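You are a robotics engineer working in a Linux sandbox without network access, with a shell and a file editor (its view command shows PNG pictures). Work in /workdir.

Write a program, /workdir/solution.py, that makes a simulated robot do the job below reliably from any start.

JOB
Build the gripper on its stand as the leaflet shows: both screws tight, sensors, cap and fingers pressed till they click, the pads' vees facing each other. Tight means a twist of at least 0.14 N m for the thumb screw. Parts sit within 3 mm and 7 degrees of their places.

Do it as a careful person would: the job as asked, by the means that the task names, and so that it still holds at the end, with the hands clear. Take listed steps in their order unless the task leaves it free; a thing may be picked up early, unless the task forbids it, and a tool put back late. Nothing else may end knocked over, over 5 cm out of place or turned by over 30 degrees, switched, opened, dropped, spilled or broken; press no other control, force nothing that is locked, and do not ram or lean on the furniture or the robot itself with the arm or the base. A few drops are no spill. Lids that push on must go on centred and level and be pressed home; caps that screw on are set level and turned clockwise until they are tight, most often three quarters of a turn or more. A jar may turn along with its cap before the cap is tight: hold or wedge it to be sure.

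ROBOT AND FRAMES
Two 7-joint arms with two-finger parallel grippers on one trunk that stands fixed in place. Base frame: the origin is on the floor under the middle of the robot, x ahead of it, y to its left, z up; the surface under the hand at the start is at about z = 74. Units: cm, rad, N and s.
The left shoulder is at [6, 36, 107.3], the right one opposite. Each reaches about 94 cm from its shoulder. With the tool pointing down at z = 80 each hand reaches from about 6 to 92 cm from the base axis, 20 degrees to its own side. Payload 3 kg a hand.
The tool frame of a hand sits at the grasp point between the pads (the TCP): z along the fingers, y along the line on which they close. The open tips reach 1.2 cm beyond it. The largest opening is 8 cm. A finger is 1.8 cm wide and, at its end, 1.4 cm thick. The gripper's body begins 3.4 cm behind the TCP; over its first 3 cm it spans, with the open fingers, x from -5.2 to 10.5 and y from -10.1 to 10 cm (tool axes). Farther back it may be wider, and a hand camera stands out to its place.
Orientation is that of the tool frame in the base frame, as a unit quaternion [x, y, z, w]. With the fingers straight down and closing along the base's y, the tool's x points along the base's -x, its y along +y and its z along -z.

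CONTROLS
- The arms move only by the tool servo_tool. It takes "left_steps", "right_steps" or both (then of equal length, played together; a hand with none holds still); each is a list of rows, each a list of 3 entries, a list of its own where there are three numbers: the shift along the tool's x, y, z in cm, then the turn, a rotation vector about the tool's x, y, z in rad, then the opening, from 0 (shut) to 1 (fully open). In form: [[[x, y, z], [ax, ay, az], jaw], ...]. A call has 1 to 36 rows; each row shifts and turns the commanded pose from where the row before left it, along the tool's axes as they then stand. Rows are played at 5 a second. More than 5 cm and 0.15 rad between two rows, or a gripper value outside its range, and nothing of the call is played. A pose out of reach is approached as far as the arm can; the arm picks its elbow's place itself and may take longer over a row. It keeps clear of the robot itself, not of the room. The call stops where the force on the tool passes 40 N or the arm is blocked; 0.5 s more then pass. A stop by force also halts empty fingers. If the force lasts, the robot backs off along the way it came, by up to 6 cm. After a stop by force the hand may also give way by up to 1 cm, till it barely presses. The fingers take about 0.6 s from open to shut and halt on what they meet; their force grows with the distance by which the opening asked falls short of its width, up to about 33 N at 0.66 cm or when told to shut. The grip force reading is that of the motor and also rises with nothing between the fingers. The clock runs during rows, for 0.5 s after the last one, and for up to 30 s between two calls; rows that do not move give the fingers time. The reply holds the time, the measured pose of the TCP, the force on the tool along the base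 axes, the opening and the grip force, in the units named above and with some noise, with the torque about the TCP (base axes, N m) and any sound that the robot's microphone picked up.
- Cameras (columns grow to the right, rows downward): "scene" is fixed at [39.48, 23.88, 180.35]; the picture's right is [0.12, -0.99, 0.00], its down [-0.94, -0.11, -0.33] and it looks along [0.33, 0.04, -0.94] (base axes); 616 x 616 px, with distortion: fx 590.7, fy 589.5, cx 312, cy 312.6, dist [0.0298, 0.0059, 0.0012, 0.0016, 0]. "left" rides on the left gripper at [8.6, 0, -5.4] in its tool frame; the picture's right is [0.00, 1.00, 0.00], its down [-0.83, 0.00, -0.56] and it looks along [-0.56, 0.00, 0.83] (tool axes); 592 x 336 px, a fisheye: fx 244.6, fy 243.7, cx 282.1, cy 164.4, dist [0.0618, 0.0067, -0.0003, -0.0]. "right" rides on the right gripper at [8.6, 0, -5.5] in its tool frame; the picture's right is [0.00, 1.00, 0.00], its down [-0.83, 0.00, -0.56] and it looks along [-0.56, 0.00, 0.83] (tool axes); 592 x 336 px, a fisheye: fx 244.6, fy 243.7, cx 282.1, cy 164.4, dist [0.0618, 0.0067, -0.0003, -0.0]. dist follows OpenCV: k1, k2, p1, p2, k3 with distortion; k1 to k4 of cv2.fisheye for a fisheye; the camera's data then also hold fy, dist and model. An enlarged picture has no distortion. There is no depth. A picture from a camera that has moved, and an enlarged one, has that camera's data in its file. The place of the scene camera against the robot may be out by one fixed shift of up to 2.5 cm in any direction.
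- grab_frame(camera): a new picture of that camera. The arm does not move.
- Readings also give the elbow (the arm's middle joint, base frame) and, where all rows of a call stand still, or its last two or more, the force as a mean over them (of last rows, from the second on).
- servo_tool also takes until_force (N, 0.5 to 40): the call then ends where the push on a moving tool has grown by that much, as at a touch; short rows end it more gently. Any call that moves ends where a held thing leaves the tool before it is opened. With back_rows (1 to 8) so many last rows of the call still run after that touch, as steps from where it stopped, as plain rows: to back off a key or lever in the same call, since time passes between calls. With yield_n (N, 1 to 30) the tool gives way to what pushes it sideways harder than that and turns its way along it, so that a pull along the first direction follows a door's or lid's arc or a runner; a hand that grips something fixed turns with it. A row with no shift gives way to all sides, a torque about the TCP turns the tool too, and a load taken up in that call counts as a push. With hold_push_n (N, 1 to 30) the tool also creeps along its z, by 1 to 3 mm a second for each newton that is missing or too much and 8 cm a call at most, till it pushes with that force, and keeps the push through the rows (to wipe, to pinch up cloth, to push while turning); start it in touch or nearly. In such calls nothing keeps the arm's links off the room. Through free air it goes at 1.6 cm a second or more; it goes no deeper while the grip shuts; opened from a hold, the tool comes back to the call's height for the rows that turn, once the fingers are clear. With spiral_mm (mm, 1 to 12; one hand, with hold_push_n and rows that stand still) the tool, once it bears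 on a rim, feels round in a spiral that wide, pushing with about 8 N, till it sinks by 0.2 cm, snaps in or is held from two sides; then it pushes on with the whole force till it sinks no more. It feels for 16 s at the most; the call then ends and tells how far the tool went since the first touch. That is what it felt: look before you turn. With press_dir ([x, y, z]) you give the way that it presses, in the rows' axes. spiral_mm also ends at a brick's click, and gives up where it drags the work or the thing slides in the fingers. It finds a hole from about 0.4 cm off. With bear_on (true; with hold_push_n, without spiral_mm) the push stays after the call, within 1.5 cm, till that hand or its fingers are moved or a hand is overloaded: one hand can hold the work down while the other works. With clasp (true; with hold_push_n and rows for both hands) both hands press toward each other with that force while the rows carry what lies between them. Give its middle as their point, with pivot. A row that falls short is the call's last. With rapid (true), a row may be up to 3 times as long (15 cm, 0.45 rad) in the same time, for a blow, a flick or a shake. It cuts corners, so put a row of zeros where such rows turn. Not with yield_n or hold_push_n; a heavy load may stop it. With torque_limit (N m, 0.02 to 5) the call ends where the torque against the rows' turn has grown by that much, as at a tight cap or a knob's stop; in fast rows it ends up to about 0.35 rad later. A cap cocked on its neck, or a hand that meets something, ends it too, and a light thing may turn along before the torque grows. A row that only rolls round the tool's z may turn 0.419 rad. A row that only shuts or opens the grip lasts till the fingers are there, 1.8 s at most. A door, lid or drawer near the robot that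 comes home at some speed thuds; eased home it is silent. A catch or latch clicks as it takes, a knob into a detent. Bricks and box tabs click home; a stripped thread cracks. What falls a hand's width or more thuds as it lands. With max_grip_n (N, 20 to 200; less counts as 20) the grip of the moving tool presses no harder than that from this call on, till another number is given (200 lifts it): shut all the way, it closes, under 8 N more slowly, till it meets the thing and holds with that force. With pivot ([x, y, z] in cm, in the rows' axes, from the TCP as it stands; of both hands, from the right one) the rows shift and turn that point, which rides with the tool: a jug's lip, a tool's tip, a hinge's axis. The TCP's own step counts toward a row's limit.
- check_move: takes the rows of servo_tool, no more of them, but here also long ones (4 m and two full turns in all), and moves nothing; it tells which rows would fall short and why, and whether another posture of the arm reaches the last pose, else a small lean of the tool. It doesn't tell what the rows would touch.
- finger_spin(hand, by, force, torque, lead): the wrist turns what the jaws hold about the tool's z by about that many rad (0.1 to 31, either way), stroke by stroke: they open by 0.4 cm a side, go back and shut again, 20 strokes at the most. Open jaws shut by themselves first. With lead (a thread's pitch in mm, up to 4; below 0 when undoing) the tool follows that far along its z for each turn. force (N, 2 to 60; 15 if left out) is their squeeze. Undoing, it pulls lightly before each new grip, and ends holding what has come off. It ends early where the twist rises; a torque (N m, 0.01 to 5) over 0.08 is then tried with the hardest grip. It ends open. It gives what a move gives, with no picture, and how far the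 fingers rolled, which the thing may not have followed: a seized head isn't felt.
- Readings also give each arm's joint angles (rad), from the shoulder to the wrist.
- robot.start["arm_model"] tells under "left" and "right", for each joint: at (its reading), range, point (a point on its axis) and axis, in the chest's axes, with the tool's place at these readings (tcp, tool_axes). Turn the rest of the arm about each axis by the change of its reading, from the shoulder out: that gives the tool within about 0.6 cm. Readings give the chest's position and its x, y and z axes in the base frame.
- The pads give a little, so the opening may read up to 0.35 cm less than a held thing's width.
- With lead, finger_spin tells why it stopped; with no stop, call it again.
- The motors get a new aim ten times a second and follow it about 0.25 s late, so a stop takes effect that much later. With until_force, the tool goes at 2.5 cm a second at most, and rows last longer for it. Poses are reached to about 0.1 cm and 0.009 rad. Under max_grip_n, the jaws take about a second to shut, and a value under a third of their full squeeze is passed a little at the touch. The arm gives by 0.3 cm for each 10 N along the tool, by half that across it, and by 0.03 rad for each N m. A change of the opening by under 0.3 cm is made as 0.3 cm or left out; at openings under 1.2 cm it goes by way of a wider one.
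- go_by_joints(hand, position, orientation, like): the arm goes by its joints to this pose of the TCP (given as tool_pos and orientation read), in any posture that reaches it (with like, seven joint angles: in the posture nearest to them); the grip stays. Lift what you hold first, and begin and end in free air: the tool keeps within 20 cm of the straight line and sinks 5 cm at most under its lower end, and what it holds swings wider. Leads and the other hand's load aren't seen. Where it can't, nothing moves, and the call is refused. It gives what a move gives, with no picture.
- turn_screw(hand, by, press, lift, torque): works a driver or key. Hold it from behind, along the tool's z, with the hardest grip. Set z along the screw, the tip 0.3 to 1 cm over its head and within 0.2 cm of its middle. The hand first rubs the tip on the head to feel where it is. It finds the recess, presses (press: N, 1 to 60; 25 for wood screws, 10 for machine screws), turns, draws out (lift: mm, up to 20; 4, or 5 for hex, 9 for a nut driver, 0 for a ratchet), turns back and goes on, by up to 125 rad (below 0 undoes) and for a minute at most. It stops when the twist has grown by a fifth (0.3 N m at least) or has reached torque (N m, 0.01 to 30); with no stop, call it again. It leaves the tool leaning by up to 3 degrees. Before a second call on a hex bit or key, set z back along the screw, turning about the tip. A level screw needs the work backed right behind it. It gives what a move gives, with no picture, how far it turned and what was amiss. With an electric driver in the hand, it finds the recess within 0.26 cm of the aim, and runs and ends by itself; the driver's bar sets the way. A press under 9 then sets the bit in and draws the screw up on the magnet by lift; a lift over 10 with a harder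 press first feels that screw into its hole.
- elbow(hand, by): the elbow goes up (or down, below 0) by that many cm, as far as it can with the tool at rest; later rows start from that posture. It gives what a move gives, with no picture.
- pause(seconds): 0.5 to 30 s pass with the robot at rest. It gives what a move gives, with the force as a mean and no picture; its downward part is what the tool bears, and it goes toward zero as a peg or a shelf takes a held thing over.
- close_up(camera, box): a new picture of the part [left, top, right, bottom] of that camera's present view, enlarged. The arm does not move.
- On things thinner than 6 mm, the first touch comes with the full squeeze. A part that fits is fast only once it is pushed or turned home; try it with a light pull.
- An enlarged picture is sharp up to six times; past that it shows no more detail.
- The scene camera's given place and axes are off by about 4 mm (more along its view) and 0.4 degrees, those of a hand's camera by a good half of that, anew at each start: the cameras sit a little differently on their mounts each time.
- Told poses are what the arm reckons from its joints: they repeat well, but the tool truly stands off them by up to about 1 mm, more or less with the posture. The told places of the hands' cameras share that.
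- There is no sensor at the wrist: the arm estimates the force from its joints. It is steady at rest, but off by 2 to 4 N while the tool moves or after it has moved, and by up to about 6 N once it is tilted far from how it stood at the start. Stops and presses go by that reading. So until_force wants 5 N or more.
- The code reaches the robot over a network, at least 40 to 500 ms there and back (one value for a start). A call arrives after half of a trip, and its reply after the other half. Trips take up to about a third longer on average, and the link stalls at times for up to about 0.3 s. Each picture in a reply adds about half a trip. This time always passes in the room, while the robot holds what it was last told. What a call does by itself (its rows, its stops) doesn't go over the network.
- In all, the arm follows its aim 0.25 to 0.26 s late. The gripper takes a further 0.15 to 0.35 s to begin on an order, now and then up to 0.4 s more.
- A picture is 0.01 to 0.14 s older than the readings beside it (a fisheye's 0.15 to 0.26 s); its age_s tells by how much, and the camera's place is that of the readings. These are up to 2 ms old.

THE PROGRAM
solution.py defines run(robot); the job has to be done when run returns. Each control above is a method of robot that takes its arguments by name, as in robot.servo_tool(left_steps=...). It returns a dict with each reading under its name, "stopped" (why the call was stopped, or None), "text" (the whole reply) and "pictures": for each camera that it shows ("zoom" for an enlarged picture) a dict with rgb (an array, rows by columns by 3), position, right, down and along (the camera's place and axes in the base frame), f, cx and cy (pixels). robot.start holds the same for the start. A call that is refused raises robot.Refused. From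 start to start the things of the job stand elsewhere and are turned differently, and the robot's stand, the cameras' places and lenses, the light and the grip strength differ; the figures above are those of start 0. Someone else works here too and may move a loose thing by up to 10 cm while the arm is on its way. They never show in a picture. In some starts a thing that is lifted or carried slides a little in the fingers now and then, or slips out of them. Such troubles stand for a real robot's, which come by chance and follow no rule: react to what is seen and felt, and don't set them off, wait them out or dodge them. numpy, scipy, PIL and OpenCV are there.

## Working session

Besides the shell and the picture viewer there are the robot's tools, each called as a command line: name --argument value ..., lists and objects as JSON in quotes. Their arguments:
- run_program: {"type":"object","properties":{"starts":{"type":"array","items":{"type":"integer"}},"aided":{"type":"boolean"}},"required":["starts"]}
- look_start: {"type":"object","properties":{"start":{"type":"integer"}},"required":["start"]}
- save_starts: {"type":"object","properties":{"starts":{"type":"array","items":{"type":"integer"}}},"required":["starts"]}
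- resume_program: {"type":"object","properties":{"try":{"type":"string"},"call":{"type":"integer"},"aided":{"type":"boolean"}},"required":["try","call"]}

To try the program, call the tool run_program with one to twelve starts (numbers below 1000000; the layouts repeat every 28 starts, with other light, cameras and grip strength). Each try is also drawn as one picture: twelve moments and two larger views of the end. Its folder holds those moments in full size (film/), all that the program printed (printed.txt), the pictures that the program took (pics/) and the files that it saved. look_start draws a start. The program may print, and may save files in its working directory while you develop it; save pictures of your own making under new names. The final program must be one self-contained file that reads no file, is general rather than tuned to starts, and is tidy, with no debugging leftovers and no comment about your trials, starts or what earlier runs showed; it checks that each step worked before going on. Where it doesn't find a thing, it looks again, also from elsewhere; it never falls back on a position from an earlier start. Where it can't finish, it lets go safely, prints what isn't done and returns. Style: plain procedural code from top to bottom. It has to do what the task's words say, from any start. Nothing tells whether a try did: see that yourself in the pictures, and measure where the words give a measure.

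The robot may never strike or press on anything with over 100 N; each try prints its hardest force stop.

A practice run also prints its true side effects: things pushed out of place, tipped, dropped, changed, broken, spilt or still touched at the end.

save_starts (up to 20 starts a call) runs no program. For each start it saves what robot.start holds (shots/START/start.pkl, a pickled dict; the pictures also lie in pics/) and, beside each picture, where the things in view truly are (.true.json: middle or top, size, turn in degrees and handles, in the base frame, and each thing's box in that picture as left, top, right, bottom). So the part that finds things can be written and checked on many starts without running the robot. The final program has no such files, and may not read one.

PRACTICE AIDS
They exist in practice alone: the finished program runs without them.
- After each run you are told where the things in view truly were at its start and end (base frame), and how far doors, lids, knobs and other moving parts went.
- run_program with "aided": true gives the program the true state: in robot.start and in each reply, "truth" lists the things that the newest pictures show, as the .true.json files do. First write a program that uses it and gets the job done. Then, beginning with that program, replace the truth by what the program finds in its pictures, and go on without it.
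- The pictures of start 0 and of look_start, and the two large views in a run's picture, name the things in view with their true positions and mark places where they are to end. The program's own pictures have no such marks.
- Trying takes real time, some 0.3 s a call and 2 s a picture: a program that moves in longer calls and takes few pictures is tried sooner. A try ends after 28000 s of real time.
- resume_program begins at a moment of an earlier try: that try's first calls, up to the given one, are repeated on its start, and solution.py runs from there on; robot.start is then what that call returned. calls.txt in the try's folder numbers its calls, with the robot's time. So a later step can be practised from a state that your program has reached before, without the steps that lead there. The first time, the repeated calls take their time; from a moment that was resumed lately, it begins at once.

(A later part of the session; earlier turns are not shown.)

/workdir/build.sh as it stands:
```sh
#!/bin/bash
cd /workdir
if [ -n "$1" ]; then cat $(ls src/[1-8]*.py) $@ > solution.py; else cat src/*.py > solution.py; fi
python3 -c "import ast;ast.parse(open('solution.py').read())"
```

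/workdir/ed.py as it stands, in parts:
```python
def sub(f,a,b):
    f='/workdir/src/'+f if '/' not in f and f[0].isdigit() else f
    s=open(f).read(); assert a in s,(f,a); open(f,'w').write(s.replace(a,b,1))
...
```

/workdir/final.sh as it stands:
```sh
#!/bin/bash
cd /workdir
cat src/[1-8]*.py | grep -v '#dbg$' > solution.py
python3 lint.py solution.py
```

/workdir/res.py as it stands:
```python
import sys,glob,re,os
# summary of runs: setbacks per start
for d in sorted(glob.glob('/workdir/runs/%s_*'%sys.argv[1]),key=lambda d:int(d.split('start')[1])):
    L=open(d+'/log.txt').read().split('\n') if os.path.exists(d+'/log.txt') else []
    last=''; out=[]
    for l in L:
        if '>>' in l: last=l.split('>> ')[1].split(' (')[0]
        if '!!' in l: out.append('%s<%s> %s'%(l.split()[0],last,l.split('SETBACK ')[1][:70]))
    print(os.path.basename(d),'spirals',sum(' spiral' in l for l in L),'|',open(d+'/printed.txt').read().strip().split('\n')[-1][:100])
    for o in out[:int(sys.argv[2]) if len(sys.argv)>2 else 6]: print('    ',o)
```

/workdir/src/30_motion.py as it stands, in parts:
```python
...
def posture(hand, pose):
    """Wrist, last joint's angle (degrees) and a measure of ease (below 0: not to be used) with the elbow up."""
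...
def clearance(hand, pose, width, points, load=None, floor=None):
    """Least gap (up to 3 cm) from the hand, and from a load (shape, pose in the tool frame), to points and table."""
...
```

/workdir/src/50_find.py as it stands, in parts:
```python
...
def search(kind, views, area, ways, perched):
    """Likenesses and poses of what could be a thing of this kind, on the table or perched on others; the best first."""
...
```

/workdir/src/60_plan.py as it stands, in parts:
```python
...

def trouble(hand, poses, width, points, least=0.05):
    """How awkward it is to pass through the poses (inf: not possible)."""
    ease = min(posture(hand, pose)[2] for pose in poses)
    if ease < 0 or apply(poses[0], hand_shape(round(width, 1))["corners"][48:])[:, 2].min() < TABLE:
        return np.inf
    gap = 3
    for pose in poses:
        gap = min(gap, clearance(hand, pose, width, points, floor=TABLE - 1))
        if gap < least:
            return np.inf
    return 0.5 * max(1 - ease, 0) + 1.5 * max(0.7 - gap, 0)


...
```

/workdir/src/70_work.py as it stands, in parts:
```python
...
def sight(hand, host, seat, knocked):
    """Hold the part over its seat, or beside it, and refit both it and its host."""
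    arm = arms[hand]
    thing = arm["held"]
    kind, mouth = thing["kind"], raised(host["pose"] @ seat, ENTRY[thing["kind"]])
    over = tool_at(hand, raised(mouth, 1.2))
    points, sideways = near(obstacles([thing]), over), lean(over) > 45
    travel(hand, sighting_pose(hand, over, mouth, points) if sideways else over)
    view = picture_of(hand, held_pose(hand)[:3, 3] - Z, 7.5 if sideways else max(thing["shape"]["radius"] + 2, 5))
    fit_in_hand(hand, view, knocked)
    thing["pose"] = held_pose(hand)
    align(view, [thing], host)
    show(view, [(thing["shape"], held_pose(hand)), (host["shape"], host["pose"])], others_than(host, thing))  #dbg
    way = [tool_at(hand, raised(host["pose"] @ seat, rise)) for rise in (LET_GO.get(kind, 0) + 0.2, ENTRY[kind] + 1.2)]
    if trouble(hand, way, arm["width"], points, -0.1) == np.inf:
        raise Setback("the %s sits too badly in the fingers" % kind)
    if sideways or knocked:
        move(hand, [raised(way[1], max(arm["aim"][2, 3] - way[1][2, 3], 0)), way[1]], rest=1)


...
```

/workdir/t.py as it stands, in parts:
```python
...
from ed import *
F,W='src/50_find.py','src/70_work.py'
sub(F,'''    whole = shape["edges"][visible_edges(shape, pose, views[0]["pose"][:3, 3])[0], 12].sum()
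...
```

```bash
cd /workdir && grep -n "trouble(" src/*.py | cut -c1-170 && python3 - <<'E'
import sys
sys.path.insert(0,'/workdir')
from ed import *
sub('70_work.py','''    if trouble(hand, way, arm["width"], points, -0.1) == np.inf:
''','''    if any(posture(hand, pose)[2] < -0.2 or clearance(hand, pose, arm["width"], points) < -0.1 for pose in way):
''')
sub('60_plan.py','def trouble(hand, poses, width, points, least=0.05):','def trouble(hand, poses, width, points):')
sub('60_plan.py','        if gap < least:\n','        if gap < 0.05:\n')
E
cat ed.py; grep -n "def trouble" -A14 src/60_plan.py; grep -n "sits too badly" -B2 src/70_work.py
```

```text
src/60_plan.py:98:def trouble(hand, poses, width, points, least=0.05):
src/60_plan.py:119:        cost = trouble(hand, poses, width + room, points)
src/60_plan.py:131:        options.append((abs(hold["angle"]) / 15 + trouble(hand, poses, hold["width"] + 0.8, points), spun))
src/60_plan.py:282:            cost = trouble(hand, stroke + [raised(stroke[0], 3), raised(stroke[-1], 3)], 0, points)
src/70_work.py:174:    if trouble(hand, way, arm["width"], points, -0.1) == np.inf:
src/70_work.py:297:                cost = trouble(hand, [pose, raised(pose, 2)], width, points) + abs(posture(hand, pose)[1] + 45) / 200
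def sub(f,a,b):
    f='/workdir/src/'+f if '/' not in f and f[0].isdigit() else f
    s=open(f).read(); assert a in s,(f,a); open(f,'w').write(s.replace(a,b,1))
def redef(f,name,new):
    """replace a top-level function"""
    import re
    f='/workdir/src/'+f.split('/')[-1]
    s=open(f).read(); m=re.search(r'^def %s\(.*?(?=^\S|\Z)'%name,s[:],re.S|re.M); assert m,name
    a=m.start(); m2=re.search(r'\n\n\n(?=\S)',s[a:]); b=a+m2.start()+1 if m2 else len(s)
    open(f,'w').write(s[:a]+new.strip('\n')+'\n'+s[b:] if new.strip() else s[:a]+s[b+2:])
98:def trouble(hand, poses, width, points):
99-    """How awkward it is to pass through the poses (inf: not possible)."""
100-    ease = min(posture(hand, pose)[2] for pose in poses)
101-    if ease < 0 or apply(poses[0], hand_shape(round(width, 1))["corners"][48:])[:, 2].min() < TABLE:
102-        return np.inf
103-    gap = 3
104-    for pose in poses:
105-        gap = min(gap, clearance(hand, pose, width, points, floor=TABLE - 1))
106-        if gap < 0.05:
107-            return np.inf
108-    return 0.5 * max(1 - ease, 0) + 1.5 * max(0.7 - gap, 0)
109-
110-
111-def near(points, pose, radius=34):
112-    return points[np.linalg.norm(points - pose[:3, 3], axis=1) < radius]
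173-    way = [tool_at(hand, raised(host["pose"] @ seat, rise)) for rise in (LET_GO.get(kind, 0) + 0.2, ENTRY[kind] + 1.2)]
174-    if any(posture(hand, pose)[2] < -0.2 or clearance(hand, pose, arm["width"], points) < -0.1 for pose in way):
175:        raise Setback("the %s sits too badly in the fingers" % kind)
```

```bash
cd /workdir && grep -n -B8 -A8 "fell short" runs/036_start145/log.txt | cut -c1-200; grep -n -A28 "piston slipped" runs/036_start145/log.txt | cut -c1-200
```

```text
194-316:48 refit screw [ .02 .06 -0. ] .00 .23 96
195-316:48 refit screw [ .09 .17 -0. ] -.01 .56 92
196-316:48 refit screw [-.01 .01 -0. ] .02 .76 92
197-316:48 confirm screw .76 0 [ .02 0. -0. ] TRUE None
198-316:49 >> cap right (cap 0 1.10 y 0 -20)
199-319:49 look cap (.87 .87) [-.03 -.01 .15] TRUE None
200-321:50 at part [-0. .01 .03] False
201-322:50 width 1.47 1.60
202:324:50 !! SETBACK the right hand fell short [71.06 6.9 90.28]
203-327:50 untangle right [ 65. -81. -68. 142. -66. 95. 30.]
204-329:50 ** servo_tool ['heard: thud'] row 33 (right hand): the held thing left the tool; the commanded pose is now the measured one
205-329:50 !! SETBACK the cap slipped out of the fingers [ 67.08 -24.92 88.52]
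206-335:52 missing []
207-335:52 >> moving the cap left (cap 0 1.10 y 0 70) [66.66 -8.49]
208-338:52 look cap (.86 .86) [ .09 .08 -.05] TRUE None
209-340:53 at part [-.03 .1 -.03] False
210-341:53 width 1.48 1.60
39:95:10 !! SETBACK the piston slipped out of the fingers [ 72.2 -10. 90.1]
40-99:11 in seat? () TRUE None
41-106:11 untangle left [ 99. 39. -122. 147. 37. 63. -49.]
42-118:13 refit piston [-0. 0. 0.] -.00 .05 32
43-118:13 refit piston [ .02 -.04 0. ] .00 .04 41
44-118:13 in seat? (.00 .00) TRUE None
45-124:15 in seat? () TRUE None
46-129:17 in seat? () TRUE None
47-129:17 missing ['piston']
48-129:17 !! SETBACK no piston is to be seen [70.51 48.61 94.54]
49-135:19 in seat? () TRUE None
50-148:19 missing []
51-148:19 >> moving the piston right (piston 0 1.79 z 180 104) [ 76.32 -13.48]
52-150:19 look piston (.46 .46) [.02 .05 .01] TRUE None
53-152:20 at part [-.02 .09 .01] False
54-153:20 width 3.51 3.58
55-158:20 >> moving the piston right (piston 0 3.10 y 0 80) [57.2 -5. ]
56-160:20 look piston (.58 .58) [ .16 -.29 -.02] TRUE None
57-162:21 at part [-.01 -0. -0. ] False
58-163:21 width .87 1.00
59-168:21 >> piston left (piston 0 3.10 y 0 0)
60-171:21 look piston (.14 .47) [-.22 .88 0. ] TRUE None
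61-171:22 >> piston left (piston 0 3.10 y 0 0)
62-173:22 look piston (.68 .68) [ 0. .01 -.02] TRUE None
63-175:23 at part [-.03 .04 -.08] False
64-176:23 width .90 1.00
65-180:23 in hand [-.01 .03 .02] ray 0 -.54 (.46 .46) TRUE None
66-180:23 refit housing [ .05 -.07 -.02] -.16 .78 313
67-180:23 refit housing [ .05 -.07 -.02] -.16 .78 313
```

```bash
cd /workdir && ./final.sh && ./build.sh ex_common.py && wc -l solution.py
```

```text
unused top-level: ['run']
1975 lines; over 120: []
2067 solution.py
```

run_program --starts '[146,147,148,149,150,151,152,153,154,155]'

```text
start 146: the program ran to its end; ended at 1306 s after 415 calls; force stops 0; side effects: none; picture: runs/037_start146/film.png
truly, at the start (base frame, cm): gripper housing middle [84.7, 36.8, 76.4], turned 94.0 degrees; steel piston middle [65.2, -1.9, 75.8], turned 74.0 degrees; brass bush middle [60.2, 1.6, 74.5], turned 59.0 degrees; red wedge middle [55.8, 5.6, 74.6], turned 87.0 degrees; base jaw middle [67.7, 21.3, 75.6], turned -32.0 degrees; orange vee pad middle [80.9, 7.5, 74.9], turned -87.0 degrees; base jaw middle [77.5, -5.2, 75.6], turned -167.0 degrees; orange vee pad middle [81.3, -10.4, 74.9], turned -112.0 degrees; cover plate middle [60.8, 41.6, 74.2], turned -118.0 degrees; blue finger middle [67.1, 13.8, 74.9], turned -121.0 degrees; blue finger middle [60.9, -23.7, 74.9], turned 77.0 degrees; thumb screw middle [69.7, -13.0, 74.8], turned -109.0 degrees; yellow sensor middle [78.4, -16.0, 74.6], turned 154.0 degrees; thumb screw middle [80.3, -27.0, 74.8], turned -101.0 degrees; yellow sensor middle [72.2, -21.8, 74.6], turned -129.0 degrees; grease cap middle [66.7, -31.0, 77.0], turned -90.0 degrees
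truly, at the end (base frame, cm): gripper housing middle [72.0, 5.0, 79.4], turned -91.0 degrees; steel piston middle [72.0, 5.0, 79.8], turned -102.0 degrees; brass bush middle [72.0, 5.0, 79.9], turned -113.0 degrees; red wedge middle [72.0, 5.1, 81.0], turned 90.0 degrees; base jaw middle [72.0, 2.0, 82.0], turned -91.0 degrees; orange vee pad middle [72.1, 7.7, 87.9], turned 90.0 degrees; base jaw middle [72.1, 8.0, 82.0], turned 89.0 degrees; orange vee pad middle [72.0, 2.3, 87.9], turned -91.0 degrees; cover plate middle [72.1, 5.0, 82.0], turned 89.0 degrees; blue finger middle [72.1, 7.9, 85.4], turned 90.0 degrees; blue finger middle [72.0, 2.1, 85.4], turned -91.0 degrees; thumb screw middle [74.0, 0.7, 83.0], turned 49.0 degrees; yellow sensor middle [69.9, 0.8, 82.2], turned -104.0 degrees; thumb screw middle [70.0, 9.2, 83.0], turned 39.0 degrees; yellow sensor middle [74.1, 9.1, 82.2], turned 119.0 degrees; grease cap middle [72.0, 5.0, 82.7], turned -120.0 degrees
Setback: the pad is not where it was
The gripper is built.

start 147: the program ran to its end; ended at 1115 s after 363 calls; force stops 0; side effects: none; picture: runs/037_start147/film.png
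truly, at the start (base frame, cm): gripper housing middle [56.3, 24.9, 76.4], turned 80.0 degrees; steel piston middle [64.4, 39.5, 75.8], turned -81.0 degrees; brass bush middle [59.9, 44.2, 74.5], turned -62.0 degrees; red wedge middle [64.6, 21.3, 74.6], turned 47.0 degrees; base jaw middle [59.8, 13.2, 75.6], turned -7.0 degrees; orange vee pad middle [59.7, 6.5, 74.9], turned -47.0 degrees; base jaw middle [74.1, -1.2, 75.6], turned -8.0 degrees; orange vee pad middle [79.1, 23.0, 74.9], turned -144.0 degrees; cover plate middle [77.7, 46.8, 74.2], turned -106.0 degrees; blue finger middle [64.2, 28.4, 74.9], turned 113.0 degrees; blue finger middle [76.7, 30.4, 74.9], turned -135.0 degrees; thumb screw middle [74.4, 32.1, 74.7], turned 34.0 degrees; yellow sensor middle [76.4, -12.2, 74.6], turned 68.0 degrees; thumb screw middle [54.2, -10.8, 74.8], turned -38.0 degrees; yellow sensor middle [58.1, -2.3, 74.6], turned 61.0 degrees; grease cap middle [66.7, -16.0, 77.0], turned -90.0 degrees
truly, at the end (base frame, cm): gripper housing middle [72.0, 20.0, 79.4], turned -90.0 degrees; steel piston middle [72.0, 19.9, 79.8], turned 79.0 degrees; brass bush middle [72.0, 20.0, 79.9], turned -135.0 degrees; red wedge middle [72.0, 19.8, 81.0], turned 90.0 degrees; base jaw middle [72.0, 22.9, 82.0], turned 90.0 degrees; orange vee pad middle [72.0, 17.4, 87.9], turned -91.0 degrees; base jaw middle [72.0, 17.0, 82.0], turned -90.0 degrees; orange vee pad middle [72.0, 22.6, 87.9], turned 90.0 degrees; cover plate middle [72.0, 20.0, 82.0], turned 90.0 degrees; blue finger middle [72.0, 17.1, 85.4], turned -90.0 degrees; blue finger middle [72.0, 22.8, 85.4], turned 90.0 degrees; thumb screw middle [69.9, 24.2, 83.0], turned -17.0 degrees; yellow sensor middle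 [69.9, 15.8, 82.2], turned -172.0 degrees; thumb screw middle [74.0, 15.8, 83.0], turned 164.0 degrees; yellow sensor middle [74.0, 24.2, 82.2], turned 76.0 degrees; grease cap middle [72.0, 20.0, 82.7], turned -103.0 degrees
The gripper is built.

start 148: the program ran to its end; ended at 1019 s after 351 calls; force stops 0; side effects: none; picture: runs/037_start148/film.png
truly, at the start (base frame, cm): gripper housing middle [80.4, 23.6, 76.4], turned -99.0 degrees; steel piston middle [56.5, 15.4, 75.8], turned -38.0 degrees; brass bush middle [64.7, 41.3, 74.5], turned -35.0 degrees; red wedge middle [60.7, 24.2, 74.6], turned -133.0 degrees; base jaw middle [62.3, 8.7, 75.6], turned 166.0 degrees; orange vee pad middle [81.1, -21.7, 74.9], turned 27.0 degrees; base jaw middle [56.2, -19.8, 75.6], turned 166.0 degrees; orange vee pad middle [62.3, 3.7, 74.9], turned 76.0 degrees; cover plate middle [82.9, 40.9, 74.2], turned -116.0 degrees; blue finger middle [74.3, -21.6, 74.9], turned -139.0 degrees; blue finger middle [56.7, -30.6, 74.9], turned -126.0 degrees; thumb screw middle [66.5, -36.0, 74.8], turned -113.0 degrees; yellow sensor middle [73.3, -9.5, 74.6], turned -162.0 degrees; thumb screw middle [75.7, -28.3, 74.8], turned -14.0 degrees; yellow sensor middle [81.9, 8.0, 74.6], turned -134.0 degrees; grease cap middle [66.7, -26.0, 77.0], turned -90.0 degrees
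truly, at the end (base frame, cm): gripper housing middle [72.0, 10.0, 79.4], turned 90.0 degrees; steel piston middle [72.1, 9.9, 79.8], turned 141.0 degrees; brass bush middle [72.1, 9.9, 79.9], turned 148.0 degrees; red wedge middle [72.0, 10.0, 81.0], turned 90.0 degrees; base jaw middle [72.1, 12.8, 82.0], turned 90.0 degrees; orange vee pad middle [72.1, 12.5, 87.9], turned 90.0 degrees; base jaw middle [72.1, 7.1, 82.0], turned -90.0 degrees; orange vee pad middle [72.0, 7.5, 87.9], turned -91.0 degrees; cover plate middle [72.1, 10.0, 82.0], turned 89.0 degrees; blue finger middle [72.1, 7.2, 85.4], turned -91.0 degrees; blue finger middle [72.1, 12.7, 85.4], turned 180.0 degrees; thumb screw middle [70.0, 14.2, 83.0], turned 39.0 degrees; yellow sensor middle [70.0, 5.8, 82.2], turned -95.0 degrees; thumb screw middle [74.1, 5.8, 83.0], turned -173.0 degrees; yellow sensor middle [74.1, 14.2, 82.2], turned 33.0 degrees; grease cap middle [72.0, 10.0, 82.7], turned -88.0 degrees
The gripper is built.

start 149: the program ran to its end; ended at 1157 s after 388 calls; force stops 0; side effects: none; picture: runs/037_start149/film.png
truly, at the start (base frame, cm): gripper housing middle [75.4, 33.5, 76.4], turned 125.0 degrees; steel piston middle [66.5, 28.2, 75.8], turned -3.0 degrees; brass bush middle [58.6, 36.2, 74.5], turned -120.0 degrees; red wedge middle [63.7, 11.0, 74.6], turned 88.0 degrees; base jaw middle [58.4, -7.0, 75.6], turned 171.0 degrees; orange vee pad middle [78.5, 21.8, 74.9], turned -128.0 degrees; base jaw middle [76.1, -22.4, 75.6], turned -133.0 degrees; orange vee pad middle [64.0, 19.1, 74.9], turned 11.0 degrees; cover plate middle [78.3, 48.5, 74.2], turned -75.0 degrees; blue finger middle [73.5, 1.3, 74.9], turned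 81.0 degrees; blue finger middle [57.5, 2.1, 74.9], turned 74.0 degrees; thumb screw middle [81.5, -3.9, 74.7], turned -146.0 degrees; yellow sensor middle [77.4, -15.8, 74.6], turned 103.0 degrees; thumb screw middle [83.0, 8.1, 74.8], turned -21.0 degrees; yellow sensor middle [72.0, -8.7, 74.6], turned -65.0 degrees; grease cap middle [66.7, -21.0, 77.0], turned -90.0 degrees
truly, at the end (base frame, cm): gripper housing middle [72.0, 15.0, 79.4], turned 90.0 degrees; steel piston middle [72.0, 15.0, 79.8], turned 102.0 degrees; brass bush middle [72.0, 15.0, 79.9], turned 49.0 degrees; red wedge middle [72.1, 15.0, 81.0], turned -90.0 degrees; base jaw middle [72.0, 12.2, 82.0], turned -90.0 degrees; orange vee pad middle [72.1, 17.6, 87.9], turned 90.0 degrees; base jaw middle [72.1, 17.8, 82.0], turned 90.0 degrees; orange vee pad middle [72.0, 12.5, 87.9], turned -91.0 degrees; cover plate middle [72.1, 15.0, 82.0], turned 90.0 degrees; blue finger middle [72.0, 12.3, 85.4], turned 179.0 degrees; blue finger middle [72.1, 17.8, 85.4], turned 90.0 degrees; thumb screw middle [70.0, 19.2, 83.0], turned 84.0 degrees; yellow sensor middle [70.0, 10.8, 82.2], turned -88.0 degrees; thumb screw middle [74.1, 10.8, 83.0], turned 150.0 degrees; yellow sensor middle [74.1, 19.2, 82.2], turned 72.0 degrees; grease cap middle [72.0, 15.0, 82.7], turned 58.0 degrees
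The gripper is built.

start 150: the program ran to its end; ended at 1210 s after 414 calls; force stops 0; side effects: none; picture: runs/037_start150/film.png
truly, at the start (base frame, cm): gripper housing middle [72.0, 25.1, 76.4], turned -103.0 degrees; steel piston middle [73.2, 14.0, 75.8], turned 42.0 degrees; brass bush middle [84.7, 26.2, 74.5], turned 126.0 degrees; red wedge middle [68.0, 14.8, 74.6], turned 54.0 degrees; base jaw middle [66.7, 3.5, 75.6], turned -46.0 degrees; orange vee pad middle [65.8, -2.3, 74.9], turned -162.0 degrees; base jaw middle [78.8, -14.7, 75.6], turned 144.0 degrees; orange vee pad middle [64.6, -7.2, 74.9], turned -117.0 degrees; cover plate middle [87.0, 40.8, 74.2], turned -128.0 degrees; blue finger middle [63.1, -21.3, 74.9], turned -158.0 degrees; blue finger middle [63.9, -33.6, 74.9], turned 38.0 degrees; thumb screw middle [84.3, -31.8, 74.8], turned -68.0 degrees; yellow sensor middle [61.5, 9.2, 74.6], turned -137.0 degrees; thumb screw middle [60.7, -5.5, 74.7], turned 81.0 degrees; yellow sensor middle [80.7, -21.8, 74.6], turned -112.0 degrees; grease cap middle [71.7, -31.0, 77.0], turned -90.0 degrees
truly, at the end (base frame, cm): gripper housing middle [77.0, 5.0, 79.4], turned 90.0 degrees; steel piston middle [77.0, 5.0, 79.8], turned -50.0 degrees; brass bush middle [77.0, 5.1, 79.9], turned 144.0 degrees; red wedge middle [77.0, 5.1, 81.0], turned -90.0 degrees; base jaw middle [77.1, 2.2, 82.0], turned -90.0 degrees; orange vee pad middle [77.0, 7.6, 87.9], turned 90.0 degrees; base jaw middle [77.0, 8.0, 82.0], turned 90.0 degrees; orange vee pad middle [77.1, 2.5, 87.9], turned -89.0 degrees; cover plate middle [77.1, 5.0, 82.0], turned 90.0 degrees; blue finger middle [77.0, 7.9, 85.4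], turned 90.0 degrees; blue finger middle [77.1, 2.3, 85.4], turned -89.0 degrees; thumb screw middle [75.0, 9.2, 83.0], turned 53.0 degrees; yellow sensor middle [75.0, 0.8, 82.2], turned -105.0 degrees; thumb screw middle [79.1, 0.8, 83.0], turned 117.0 degrees; yellow sensor middle [79.1, 9.2, 82.2], turned 40.0 degrees; grease cap middle [77.0, 5.0, 82.7], turned 31.0 degrees
Setback: the bush does not go in
Setback: the bush does not go in
The gripper is built.

start 151: the program ran to its end; ended at 1193 s after 406 calls; force stops 1, the hardest at 40 N; side effects: none; picture: runs/037_start151/film.png
truly, at the start (base frame, cm): gripper housing middle [71.9, 21.6, 76.4], turned -100.0 degrees; steel piston middle [74.8, 30.6, 75.8], turned -144.0 degrees; brass bush middle [62.9, 35.7, 74.5], turned -25.0 degrees; red wedge middle [63.2, 23.4, 74.6], turned 170.0 degrees; base jaw middle [58.8, 13.9, 75.6], turned 42.0 degrees; orange vee pad middle [77.4, -22.0, 74.9], turned 72.0 degrees; base jaw middle [76.4, -5.7, 75.6], turned 71.0 degrees; orange vee pad middle [61.4, -33.7, 74.9], turned 71.0 degrees; cover plate middle [81.9, 42.2, 74.2], turned -87.0 degrees; blue finger middle [61.4, -4.1, 74.9], turned -51.0 degrees; blue finger middle [71.7, -11.9, 74.9], turned -155.0 degrees; thumb screw middle [58.9, 3.1, 74.7], turned 113.0 degrees; yellow sensor middle [60.1, -11.2, 74.6], turned 101.0 degrees; thumb screw middle [77.5, -34.8, 74.7], turned -158.0 degrees; yellow sensor middle [70.5, -27.9, 74.6], turned -153.0 degrees; grease cap middle [66.7, -31.0, 77.0], turned -90.0 degrees
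truly, at the end (base frame, cm): gripper housing middle [72.0, 5.0, 79.4], turned 89.0 degrees; steel piston middle [72.0, 5.0, 79.8], turned 29.0 degrees; brass bush middle [72.0, 5.0, 79.9], turned 156.0 degrees; red wedge middle [72.0, 5.1, 81.0], turned 89.0 degrees; base jaw middle [72.0, 2.1, 82.0], turned -91.0 degrees; orange vee pad middle [72.0, 2.4, 87.9], turned -91.0 degrees; base jaw middle [72.1, 8.1, 82.0], turned 89.0 degrees; orange vee pad middle [72.1, 7.7, 87.9], turned 91.0 degrees; cover plate middle [72.0, 5.1, 82.0], turned 90.0 degrees; blue finger middle [72.1, 8.0, 85.4], turned 90.0 degrees; blue finger middle [72.0, 2.2, 85.4], turned -90.0 degrees; thumb screw middle [70.0, 9.3, 83.0], turned 72.0 degrees; yellow sensor middle [74.1, 9.2, 82.2], turned -27.0 degrees; thumb screw middle [74.0, 0.8, 83.0], turned 81.0 degrees; yellow sensor middle [69.9, 0.9, 82.2], turned -89.0 degrees; grease cap middle [72.0, 5.0, 82.7], turned 118.0 degrees
Setback: the sensor slipped out of the fingers
Setback: the finger slipped out of the fingers
Setback: the finger slipped out of the fingers
The gripper is built.

start 152: the program ran to its end; ended at 1174 s after 368 calls; force stops 0; side effects: none; picture: runs/037_start152/film.png
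truly, at the start (base frame, cm): gripper housing middle [80.2, 18.2, 76.4], turned 108.0 degrees; steel piston middle [59.0, 15.8, 75.8], turned 165.0 degrees; brass bush middle [80.0, 30.7, 74.5], turned 119.0 degrees; red wedge middle [63.8, 31.6, 74.6], turned 67.0 degrees; base jaw middle [60.7, 5.7, 75.6], turned 131.0 degrees; orange vee pad middle [82.8, -15.6, 74.9], turned 66.0 degrees; base jaw middle [84.3, 1.2, 75.6], turned -12.0 degrees; orange vee pad middle [83.6, -10.7, 74.9], turned 159.0 degrees; cover plate middle [79.8, 41.7, 74.2], turned -112.0 degrees; blue finger middle [82.1, -26.8, 74.9], turned 110.0 degrees; blue finger middle [78.6, -41.4, 74.9], turned 167.0 degrees; thumb screw middle [53.5, -16.1, 74.7], turned -180.0 degrees; yellow sensor middle [77.1, -15.3, 74.6], turned 23.0 degrees; thumb screw middle [55.8, 7.5, 74.8], turned -121.0 degrees; yellow sensor middle [62.5, -1.6, 74.6], turned -90.0 degrees; grease cap middle [66.7, -31.0, 77.0], turned -90.0 degrees
truly, at the end (base frame, cm): gripper housing middle [72.0, 5.0, 79.4], turned 89.0 degrees; steel piston middle [72.0, 4.9, 79.8], turned -30.0 degrees; brass bush middle [72.0, 5.0, 79.9], turned -74.0 degrees; red wedge middle [72.0, 5.0, 81.0], turned -91.0 degrees; base jaw middle [72.0, 7.8, 82.0], turned 89.0 degrees; orange vee pad middle [72.1, 2.4, 87.9], turned -90.0 degrees; base jaw middle [72.0, 2.1, 82.0], turned -91.0 degrees; orange vee pad middle [72.0, 7.5, 87.9], turned 90.0 degrees; cover plate middle [72.0, 5.0, 82.0], turned 89.0 degrees; blue finger middle [72.0, 2.2, 85.4], turned -90.0 degrees; blue finger middle [72.0, 7.7, 85.4], turned 180.0 degrees; thumb screw middle [74.0, 0.7, 83.0], turned 114.0 degrees; yellow sensor middle [69.9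, 0.8, 82.2], turned -105.0 degrees; thumb screw middle [70.0, 9.2, 83.0], turned 5.0 degrees; yellow sensor middle [74.1, 9.1, 82.2], turned 104.0 degrees; grease cap middle [72.0, 5.0, 82.7], turned 128.0 degrees
Setback: the jaw slipped out of the fingers
Setback: the fingers did not get hold of the cover
The gripper is built.

start 153: the program ran to its end; ended at 1059 s after 366 calls; force stops 1, the hardest at 40 N; side effects: none; picture: runs/037_start153/film.png
truly, at the start (base frame, cm): gripper housing middle [82.0, 29.4, 76.4], turned -83.0 degrees; steel piston middle [81.5, -9.0, 75.8], turned 151.0 degrees; brass bush middle [60.8, 5.1, 74.5], turned 59.0 degrees; red wedge middle [77.1, 13.4, 74.6], turned 129.0 degrees; base jaw middle [72.9, -25.7, 75.6], turned -18.0 degrees; orange vee pad middle [79.7, -33.3, 74.9], turned -92.0 degrees; base jaw middle [76.0, -39.4, 75.6], turned -62.0 degrees; orange vee pad middle [58.0, -22.8, 74.9], turned 66.0 degrees; cover plate middle [71.2, 27.3, 75.4], turned -87.0 degrees; blue finger middle [62.6, -8.1, 74.9], turned 16.0 degrees; blue finger middle [79.9, -17.1, 74.9], turned -103.0 degrees; thumb screw middle [56.1, -35.8, 74.8], turned -107.0 degrees; yellow sensor middle [57.6, -12.8, 74.6], turned 159.0 degrees; thumb screw middle [55.7, -1.4, 74.8], turned -108.0 degrees; yellow sensor middle [72.6, -46.9, 74.6], turned 175.0 degrees; grease cap middle [66.7, -41.0, 77.0], turned -90.0 degrees
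truly, at the end (base frame, cm): gripper housing middle [72.0, -5.0, 79.4], turned -90.0 degrees; steel piston middle [72.0, -5.0, 79.8], turned 16.0 degrees; brass bush middle [72.0, -5.0, 79.9], turned -79.0 degrees; red wedge middle [72.0, -5.0, 81.0], turned 90.0 degrees; base jaw middle [72.0, -2.2, 82.0], turned 90.0 degrees; orange vee pad middle [72.0, -7.6, 87.9], turned -91.0 degrees; base jaw middle [71.9, -7.9, 82.0], turned -90.0 degrees; orange vee pad middle [72.1, -2.5, 87.9], turned 89.0 degrees; cover plate middle [72.0, -5.0, 82.0], turned -90.0 degrees; blue finger middle [72.0, -2.3, 85.4], turned 89.0 degrees; blue finger middle [71.9, -7.8, 85.4], turned -91.0 degrees; thumb screw middle [69.9, -0.8, 83.0], turned 16.0 degrees; yellow sensor middle [74.0, -0.8, 82.2], turned 52.0 degrees; thumb screw middle [74.0, -9.2, 83.0], turned 22.0 degrees; yellow sensor middle [69.9, -9.2, 82.2], turned -92.0 degrees; grease cap middle [72.0, -5.0, 82.7], turned -92.0 degrees
Setback: the bush is not where it was
Setback: the sensor slipped out of the fingers
The gripper is built.

start 154: the program ran to its end; ended at 1109 s after 404 calls; force stops 0; side effects: none; picture: runs/037_start154/film.png
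truly, at the start (base frame, cm): gripper housing middle [61.6, 34.9, 76.4], turned -132.0 degrees; steel piston middle [61.8, 13.0, 75.8], turned -97.0 degrees; brass bush middle [72.7, 37.8, 74.5], turned 61.0 degrees; red wedge middle [88.7, 44.4, 74.6], turned -27.0 degrees; base jaw middle [79.1, 4.7, 75.6], turned -23.0 degrees; orange vee pad middle [59.6, -21.8, 74.9], turned 17.0 degrees; base jaw middle [56.1, 5.3, 75.6], turned 149.0 degrees; orange vee pad middle [61.8, 4.5, 74.9], turned 57.0 degrees; cover plate middle [71.5, 52.5, 75.4], turned -84.0 degrees; blue finger middle [63.1, 23.9, 74.9], turned 71.0 degrees; blue finger middle [76.2, -11.8, 74.9], turned 99.0 degrees; thumb screw middle [78.5, -2.9, 74.7], turned -178.0 degrees; yellow sensor middle [58.9, -6.9, 74.6], turned -149.0 degrees; thumb screw middle [80.7, -21.4, 74.8], turned -99.0 degrees; yellow sensor middle [61.2, -12.4, 74.6], turned 71.0 degrees; grease cap middle [66.7, -16.0, 77.0], turned -90.0 degrees
truly, at the end (base frame, cm): gripper housing middle [72.0, 20.0, 79.4], turned 90.0 degrees; steel piston middle [72.0, 20.1, 79.8], turned 79.0 degrees; brass bush middle [72.1, 20.1, 79.9], turned 98.0 degrees; red wedge middle [72.0, 20.1, 81.0], turned -90.0 degrees; base jaw middle [72.1, 22.9, 82.0], turned 90.0 degrees; orange vee pad middle [72.1, 17.5, 87.9], turned -90.0 degrees; base jaw middle [72.1, 17.2, 82.0], turned -90.0 degrees; orange vee pad middle [72.1, 22.6, 87.9], turned 90.0 degrees; cover plate middle [72.0, 20.1, 82.0], turned 90.0 degrees; blue finger middle [72.1, 22.8, 85.4], turned 90.0 degrees; blue finger middle [72.1, 17.3, 85.4], turned 180.0 degrees; thumb screw middle [70.0, 24.2, 83.0], turned 16.0 degrees; yellow sensor middle [70.0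, 15.8, 82.2], turned -107.0 degrees; thumb screw middle [74.1, 15.8, 83.0], turned 65.0 degrees; yellow sensor middle [74.1, 24.2, 82.2], turned 107.0 degrees; grease cap middle [72.0, 20.0, 82.7], turned -130.0 degrees
Setback: the bush does not go in
The gripper is built.

start 155: the program ran to its end; ended at 1126 s after 400 calls; force stops 1, the hardest at 40 N; side effects: none; picture: runs/037_start155/film.png
truly, at the start (base frame, cm): gripper housing middle [67.6, 37.8, 76.4], turned 179.0 degrees; steel piston middle [81.5, 33.1, 75.8], turned -27.0 degrees; brass bush middle [61.5, 28.9, 74.5], turned -72.0 degrees; red wedge middle [64.2, 23.7, 74.6], turned -116.0 degrees; base jaw middle [82.4, 18.3, 75.6], turned 114.0 degrees; orange vee pad middle [57.5, -0.1, 74.9], turned 21.0 degrees; base jaw middle [79.2, -7.4, 75.6], turned -18.0 degrees; orange vee pad middle [58.0, -11.8, 74.9], turned 115.0 degrees; cover plate middle [63.3, 52.1, 74.2], turned -96.0 degrees; blue finger middle [61.3, 12.6, 74.9], turned -99.0 degrees; blue finger middle [57.0, 21.0, 74.9], turned -63.0 degrees; thumb screw middle [68.2, 11.2, 74.8], turned -96.0 degrees; yellow sensor middle [65.1, -24.3, 74.6], turned 69.0 degrees; thumb screw middle [63.7, 18.7, 74.7], turned -145.0 degrees; yellow sensor middle [79.0, -16.1, 74.6], turned -81.0 degrees; grease cap middle [66.7, -16.0, 77.0], turned -90.0 degrees
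truly, at the end (base frame, cm): gripper housing middle [72.0, 20.0, 79.4], turned -90.0 degrees; steel piston middle [72.0, 20.0, 79.8], turned 143.0 degrees; brass bush middle [72.0, 20.0, 79.9], turned 94.0 degrees; red wedge middle [72.0, 20.0, 81.0], turned 89.0 degrees; base jaw middle [72.0, 17.2, 82.0], turned -91.0 degrees; orange vee pad middle [71.9, 17.5, 87.9], turned -92.0 degrees; base jaw middle [72.1, 22.9, 82.0], turned 89.0 degrees; orange vee pad middle [72.0, 22.6, 87.9], turned 89.0 degrees; cover plate middle [72.0, 20.1, 82.0], turned 89.0 degrees; blue finger middle [72.0, 17.3, 85.4], turned 179.0 degrees; blue finger middle [72.0, 22.8, 85.4], turned 179.0 degrees; thumb screw middle [70.0, 24.2, 83.0], turned 56.0 degrees; yellow sensor middle [74.1, 24.2, 82.2], turned 102.0 degrees; thumb screw middle [74.0, 15.8, 83.0], turned -52.0 degrees; yellow sensor middle [69.9, 15.8, 82.2], turned 166.0 degrees; grease cap middle [72.0, 20.0, 82.7], turned 71.0 degrees
Setback: the screw slipped out of the fingers
Setback: the screw slipped out of the fingers
The gripper is built.
```

```bash
cd /workdir; python3 res.py 037; awk '/>> bush/,/>> wedge|moving the wedge/' runs/037_start150/log.txt | cut -c1-200 | head -90
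```

```text
037_start146 spirals 5 | The gripper is built.
     368:57<pad left> the pad is not where it was [79.76 19.89 79.96]
037_start147 spirals 5 | The gripper is built.
037_start148 spirals 2 | The gripper is built.
037_start149 spirals 6 | The gripper is built.
037_start150 spirals 4 | The gripper is built.
     89:12<bush left> the bush does not go in [76.43 4.94 84.4 ]
     125:18<bush left> the bush does not go in [76.55 5.05 84.38]
037_start151 spirals 2 | The gripper is built.
     224:38<moving the sensor left> the sensor slipped out of the fingers [68.05 19.74 89.74]
     314:52<finger right> the finger slipped out of the fingers [ 76.24 -13.7 93.97]
     326:55<moving the finger right> the finger slipped out of the fingers [65.38 -1.98 77.61]
037_start152 spirals 5 | The gripper is built.
     37:2<moving the jaw left> the jaw slipped out of the fingers [67.59 19.82 86.08]
     143:25<cover left> the fingers did not get hold of the cover [80.05 41.68 75.72]
037_start153 spirals 3 | The gripper is built.
     60:8<bush right> the bush is not where it was [60.75 5.01 80. ]
     229:40<sensor left> the sensor slipped out of the fingers [ 61.16 -12.52 93.93]
037_start154 spirals 5 | The gripper is built.
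     80:11<bush left> the bush does not go in [72.14 19.95 84.39]
037_start155 spirals 3 | The gripper is built.
     158:28<moving the screw left> the screw slipped out of the fingers [65.96 18.84 86.33]
     180:32<screw left> the screw slipped out of the fingers [79.44 41.61 77.56]
65:8 >> bush left (bush 0 .70 y 0 0)
67:8 look bush (.91 .91) [ .09 .07 -.03] TRUE None
69:9 at part [-.02 -.06 -.02] False
70:9 width 2.29 2.36
73:9 in hand [-.02 -.03 -.01] ray 0 .66 (.64 .64) TRUE None
73:9 refit housing [-.01 .05 .01] -.06 .81 342
73:9 refit housing [-.01 .05 .01] -.06 .81 342
73:9 refit piston [-.02 0. 0. ] .01 .81 37
74:10 entry [-.05 .02 2.74]
75:10 down [.16 .01 1.67] [1.7 1.6 0. ] ['row 6 (left hand): FORCE']
78:10 in hand [-.18 .01 -.06] ray 0 -31.61 (.04 .53) TRUE None
78:10 refit housing [ .01 -.01 .01] .02 .78 289
78:10 refit housing [ .01 -.01 .01] .02 .78 289
78:10 refit piston [-.02 -.05 0. ] .01 .82 40
80:11 entry [.11 .02 2.81]
81:11 down [ .18 -.03 1.1 ] [-.2 -.8 1.7] ['row 7 (left hand): FORCE']
82:11 spiral [.11 .09 1.12] [3.1 1.5 .9] ['the left went: [-.07, .11, .02]', 'row 4 (left hand): SANK']
85:11 in hand [-.01 .03 0. ] ray 0 .06 (.59 .60) TRUE None
85:11 refit housing [ .02 -.05 -.03] -.11 .83 273
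85:11 refit housing [ .02 -.05 -.03] -.11 .83 273
85:11 refit piston [0. 0. 0.] -.00 .00 0
87:12 entry [-.16 -.06 2.77]
88:12 down [-.1 -.04 2.3 ] [ .2 -.7 .4] ['row 4 (left hand): FORCE']
89:12 !! SETBACK the bush does not go in [76.43 4.94 84.4 ]
100:14 missing []
100:14 >> bush left (bush 0 .70 y 0 0)
102:14 look bush (.91 .91) [ .06 .11 -.01] TRUE None
104:15 at part [.02 .03 .02] False
105:15 width 2.29 2.36
109:15 in hand [-.02 .01 -.03] ray 0 .63 (.65 .65) TRUE None
109:15 refit housing [-.08 -0. .03] .09 .82 344
109:15 refit housing [-.08 -0. .03] .09 .82 344
109:15 refit piston [-0. .05 0. ] .00 .87 40
110:16 entry [-.03 -.07 2.84]
111:16 down [ .07 -.01 1.77] [ 2.7 -.1 .8] ['row 6 (left hand): FORCE']
114:16 in hand [-.14 -.03 -.03] ray 0 -27.70 (.07 .54) TRUE None
114:16 refit housing [ .02 .02 -.01] .00 .81 277
114:16 refit housing [ .02 .02 -.01] .00 .81 277
114:16 refit piston [-.01 -.05 0. ] .01 .88 40
116:17 entry [ .11 -.07 2.84]
117:17 down [.17 .05 1.09] [ .6 0. -.3] ['row 7 (left hand): FORCE']
118:17 spiral [.19 .42 1.1 ] [-.6 -.8 .6] ['the left went: [.01, .4, .0]', 'row 4 (left hand): SANK']
121:17 in hand [-.01 0. -.03] ray 0 .40 (.66 .66) TRUE None
121:17 refit housing [ .08 .06 -.02] -.03 .87 339
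121:17 refit housing [ .08 .06 -.02] -.03 .87 339
121:17 refit piston [0. 0. 0.] -.00 -.30 1
123:18 entry [-.17 .03 2.92]
124:18 down [-.06 .02 2.1 ] [ 2.1 .7 -1.1] ['row 5 (left hand): FORCE']
125:18 !! SETBACK the bush does not go in [76.55 5.05 84.38]
134:20 missing []
134:20 >> bush left (bush 0 .70 y 0 0)
136:20 look bush (.91 .91) [ .1 .14 -.03] TRUE None
138:21 at part [ .02 -0. -.01] False
139:21 width 2.26 2.36
143:21 in hand [-.01 -.02 -.02] ray 0 .85 (.62 .62) TRUE None
143:21 refit housing [-.03 -.01 .03] .02 .83 340
143:21 refit housing [-.03 -.01 .03] .02 .83 340
143:21 refit piston [ .02 -.01 0. ] .01 .86 40
144:22 entry [-.02 -.02 2.84]
145:22 down [-.03 .02 2.4 ] [-.1 .6 -.7] ['row 3 (left hand): FORCE']
148:22 in hand [-.01 .01 -.01] ray 0 -.28 (.59 .59) TRUE None
148:22 refit housing [-.07 -.02 -.01] -.06 .84 340
148:22 refit housing [-.07 -.02 -.01] -.06 .84 340
148:22 refit piston [-.01 -0. 0. ] .01 .84 38
150:23 entry [.13 0. 2.83]
151:23 down [.11 .03 .67] [-.4 1.4 2.9] []
154:23 refit housing [ .05 -.06 -.03] -.10 .82 324
154:23 refit housing [ .05 -.06 -.03] -.10 .82 324
154:23 refit bush [-.06 .02 0. ] .00 .93 26
154:23 confirm bush .80 0 [-.06 .03 0. ] TRUE None
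154:24 >> wedge left (wedge 0 1.00 y 0 0)
```

```bash
cd /workdir && awk '/>> piston/,/>> wedge|moving the wedge/' runs/037_start154/log.txt | cut -c1-200 | head -70
```

```text
42:4 >> piston left (piston 0 3.10 y 0 0)
44:4 look piston (.68 .68) [ .07 -.06 -.02] TRUE None
46:5 at part [-.03 -.01 .02] False
47:5 width .90 1.00
51:5 in hand [-0. -.02 .03] ray 0 -.21 (.48 .48) TRUE None
51:5 refit housing [-0. .03 .05] .06 .81 352
51:5 refit housing [-0. .03 .05] .06 .81 352
52:6 entry [-.01 -.01 4.18]
53:6 down [-.04 .01 -.07] [-.9 -.6 3. ] []
56:6 refit housing [ .01 .04 -.04] .04 .80 340
56:6 refit housing [ .01 .04 -.04] .04 .80 340
56:6 refit piston [ .05 -.01 -0. ] .01 .84 40
56:6 confirm piston .69 0 [ .05 -.01 -0. ] TRUE None
56:7 >> bush left (bush 0 .70 y 0 0)
58:7 look bush (.86 .86) [ .06 -.06 .07] TRUE None
60:8 at part [.03 .02 .05] False
61:8 width 2.30 2.36
64:8 in hand [ .01 -.01 .1 ] ray 0 .08 (.69 .69) TRUE None
64:8 refit housing [ .01 -.06 .01] -.05 .82 322
64:8 refit housing [ .01 -.06 .01] -.05 .82 322
64:8 refit piston [ .03 0. -0. ] .00 .79 31
65:9 entry [-.03 .04 2.82]
66:9 down [-.02 .04 2.1 ] [-1.6 .5 -.5] ['row 4 (left hand): FORCE']
69:9 in hand [ .16 -.02 -.18] ray 0 26.89 (-.18 .38) TRUE None
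69:9 refit housing [-.01 .02 .03] .07 .83 272
69:9 refit housing [-.01 .02 .03] .07 .83 272
69:9 refit piston [-.12 .01 0. ] .01 .83 40
71:10 entry [.13 .03 2.87]
72:10 down [ .07 -.06 1.19] [-2. -.5 3.4] ['row 6 (left hand): FORCE']
73:10 spiral [.1 .37 1.19] [-3.8 -1.6 4.3] ['the left went: [-.02, .43, .0]', 'row 4 (left hand): SANK']
76:10 in hand [-.01 -.01 -.04] ray 0 .11 (.57 .57) TRUE None
76:10 refit housing [0. .06 .01] -.10 .98 224
76:10 refit housing [0. .06 .01] -.10 .98 224
76:10 refit piston [-.02 -.03 0. ] -.00 .75 25
78:11 entry [-.15 .03 2.85]
79:11 down [-.09 -0. 2.24] [-.8 -1.1 2.3] ['row 4 (left hand): FORCE']
80:11 !! SETBACK the bush does not go in [72.14 19.95 84.39]
89:13 missing []
89:13 >> bush left (bush 0 .70 y 0 0)
91:13 look bush (.87 .87) [-.26 -.19 .04] TRUE None
93:14 at part [ .04 -.04 .06] False
94:14 width 2.30 2.36
97:14 in hand [0. 0. .1] ray 0 .40 (.69 .69) TRUE None
97:14 refit housing [ .05 -.01 -.03] .09 .80 262
97:14 refit housing [ .05 -.01 -.03] .09 .80 262
97:14 refit piston [ .05 -.01 0. ] .01 .92 40
98:15 entry [0. .03 2.72]
99:15 down [ .02 -.04 .94] [-.6 -.9 .9] ['row 7 (left hand): FORCE']
100:15 spiral [-.18 .01 .71] [-1.1 -1. 2. ] ['the left went: [-.24, .04, -.22]', 'row 4 (left hand): SANK']
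103:15 refit housing [-.05 .08 -.02] .02 .80 345
103:15 refit housing [-.05 .08 -.02] .02 .80 345
103:15 refit bush [-.06 .02 0. ] -.01 .90 29
103:15 confirm bush .77 0 [-.06 .02 0. ] TRUE None
103:16 >> moving the wedge left (wedge 0 1.00 y 0 -14) [74.6 40. ]
```

```bash
cd /workdir && cat > bushstat.py <<'E'
import glob,re,sys
kind=sys.argv[1]
for f in sorted(glob.glob('runs/03[2-9]_start*/log.txt')+glob.glob('runs/04*_start*/log.txt')):
    L=open(f).read().split('\n'); cur=None; out=[]
    for l in L:
        m=re.search(r'>> (\w+) (left|right) (\(.*?\))',l)
        if '>>' in l:
            cur=m and m.group(1)==kind
            if cur: out.append('| '+m.group(2)[0]+m.group(3).split()[-1][:-1])
        if cur:
            m=re.search(r'in hand (\[.*?\]) ray 0 (\S+)',l)
            if m and abs(float(m.group(2)))>5: out.append('sw%d'%float(m.group(2)))
            m=re.search(r' (entry|down|spiral) \[(.*?)\]',l)
            if m:
                v=[float(x) for x in m.group(2).split()]
                out.append({'entry':'e(%.2f)'%v[0],'down':'d%.2f'%v[2],'spiral':'s%.2f'%v[2]}[m.group(1)])
    if out: print(f.split('/')[1].replace('_start',':'),' '.join(out))
E
python3 bushstat.py bush
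```

```text
032:118 | l0 e(-0.01) d0.65
032:119 | l0 e(0.03) d0.64
032:120 | l0 e(0.05) d1.85 sw-27 | l0 e(0.00) d0.99 s0.69
032:121 | l0 e(-0.05) d2.43 e(0.11) d0.69
032:122 | l0 | l0 e(-0.02) d0.62
032:123 | l0 e(0.05) d0.72
032:124 | l0 e(0.01) d0.95 s0.57
032:125 | r0 e(0.02) d0.97 s0.64
032:126 | l0 e(0.05) d1.02 s0.67
033:13 | r0 | l0 | l0 e(0.06) d0.97 s0.75
033:17 | l0
033:6 | l0 | l0 e(-0.02) d1.03 s0.71
034:0 | l0 | l0 e(0.05) d1.01 s0.72
034:10 | l0 | l0 e(-0.06) d2.40 e(0.07) d1.04 s0.65
034:17 | l0
034:3 | l0 | l0 | l0 e(-0.00) d0.72
034:6 | l0 | l0 | r0 e(0.00) d0.90
035:127 | l0 e(-0.05) d0.65
035:128 | l0 e(-0.04) d0.68
035:129 | l0 e(0.02) d1.05 s0.69
035:130 | l0 e(-0.09) d0.83
035:131 | l0 | l0 e(-0.03) d0.84
035:132 | l0 e(-0.02) d2.30 sw18 e(0.14) d2.35 e(-0.20) d1.92 | l0 e(-0.05) d0.71
035:133 | l0 e(-0.04) d1.00 s0.71
035:134 | l0 e(0.01) d1.00 s0.75
035:135 | l0 e(-0.00) d0.66
035:136 | l0 e(-0.00) d2.39 sw-12 e(0.12) d1.03 s0.85
035:137 | l0 e(-0.01) d2.16 sw-23 e(0.09) d0.99 s0.86
035:138 | l0 e(-0.01) d0.69
036:131 | l0 e(-0.01) d0.95 s0.68
036:134 | l0 e(-0.01) d0.98 s0.78
036:137 | l0 e(-0.03) d0.65
036:139 | l0 e(-0.03) d0.53
036:140 | l0 e(-0.02) d0.99 s0.79
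036:141 | l0 e(-0.03) d1.64 sw-16 e(0.15) d2.37 sw15 e(-0.14) d0.89
036:142 | l0 | l0 e(-0.02) d0.75
036:143 | l0 e(0.00) d0.96 s0.61
036:144 | l0 e(-0.05) d0.92 s0.63
036:145 | l0 e(-0.02) d0.63
037:146 | l0 e(-0.00) d1.02 s0.70
037:147 | l0 e(0.08) d0.99 s0.73
037:148 | l0 e(-0.04) d0.66
037:149 | l0 e(-0.01) d0.95 s0.62
037:150 | l0 e(-0.05) d1.67 sw-31 e(0.11) d1.10 s1.12 e(-0.16) d2.30 | l0 e(-0.03) d1.77 sw-27 e(0.11) d1.09 s1.10 e(-0.17) d2.10 | l0 e(-0.02) d2.40 e(0.13) d0.67
037:151 | l0 e(-0.04) d2.21 e(0.12) d0.71
037:152 | l0 e(0.03) d0.71
037:153 | r0 | r0 e(-0.02) d0.69
037:154 | l0 e(-0.03) d2.10 sw26 e(0.13) d1.19 s1.19 e(-0.15) d2.24 | l0 e(0.00) d0.94 s0.71
037:155 | l0 e(0.02) d0.85
```

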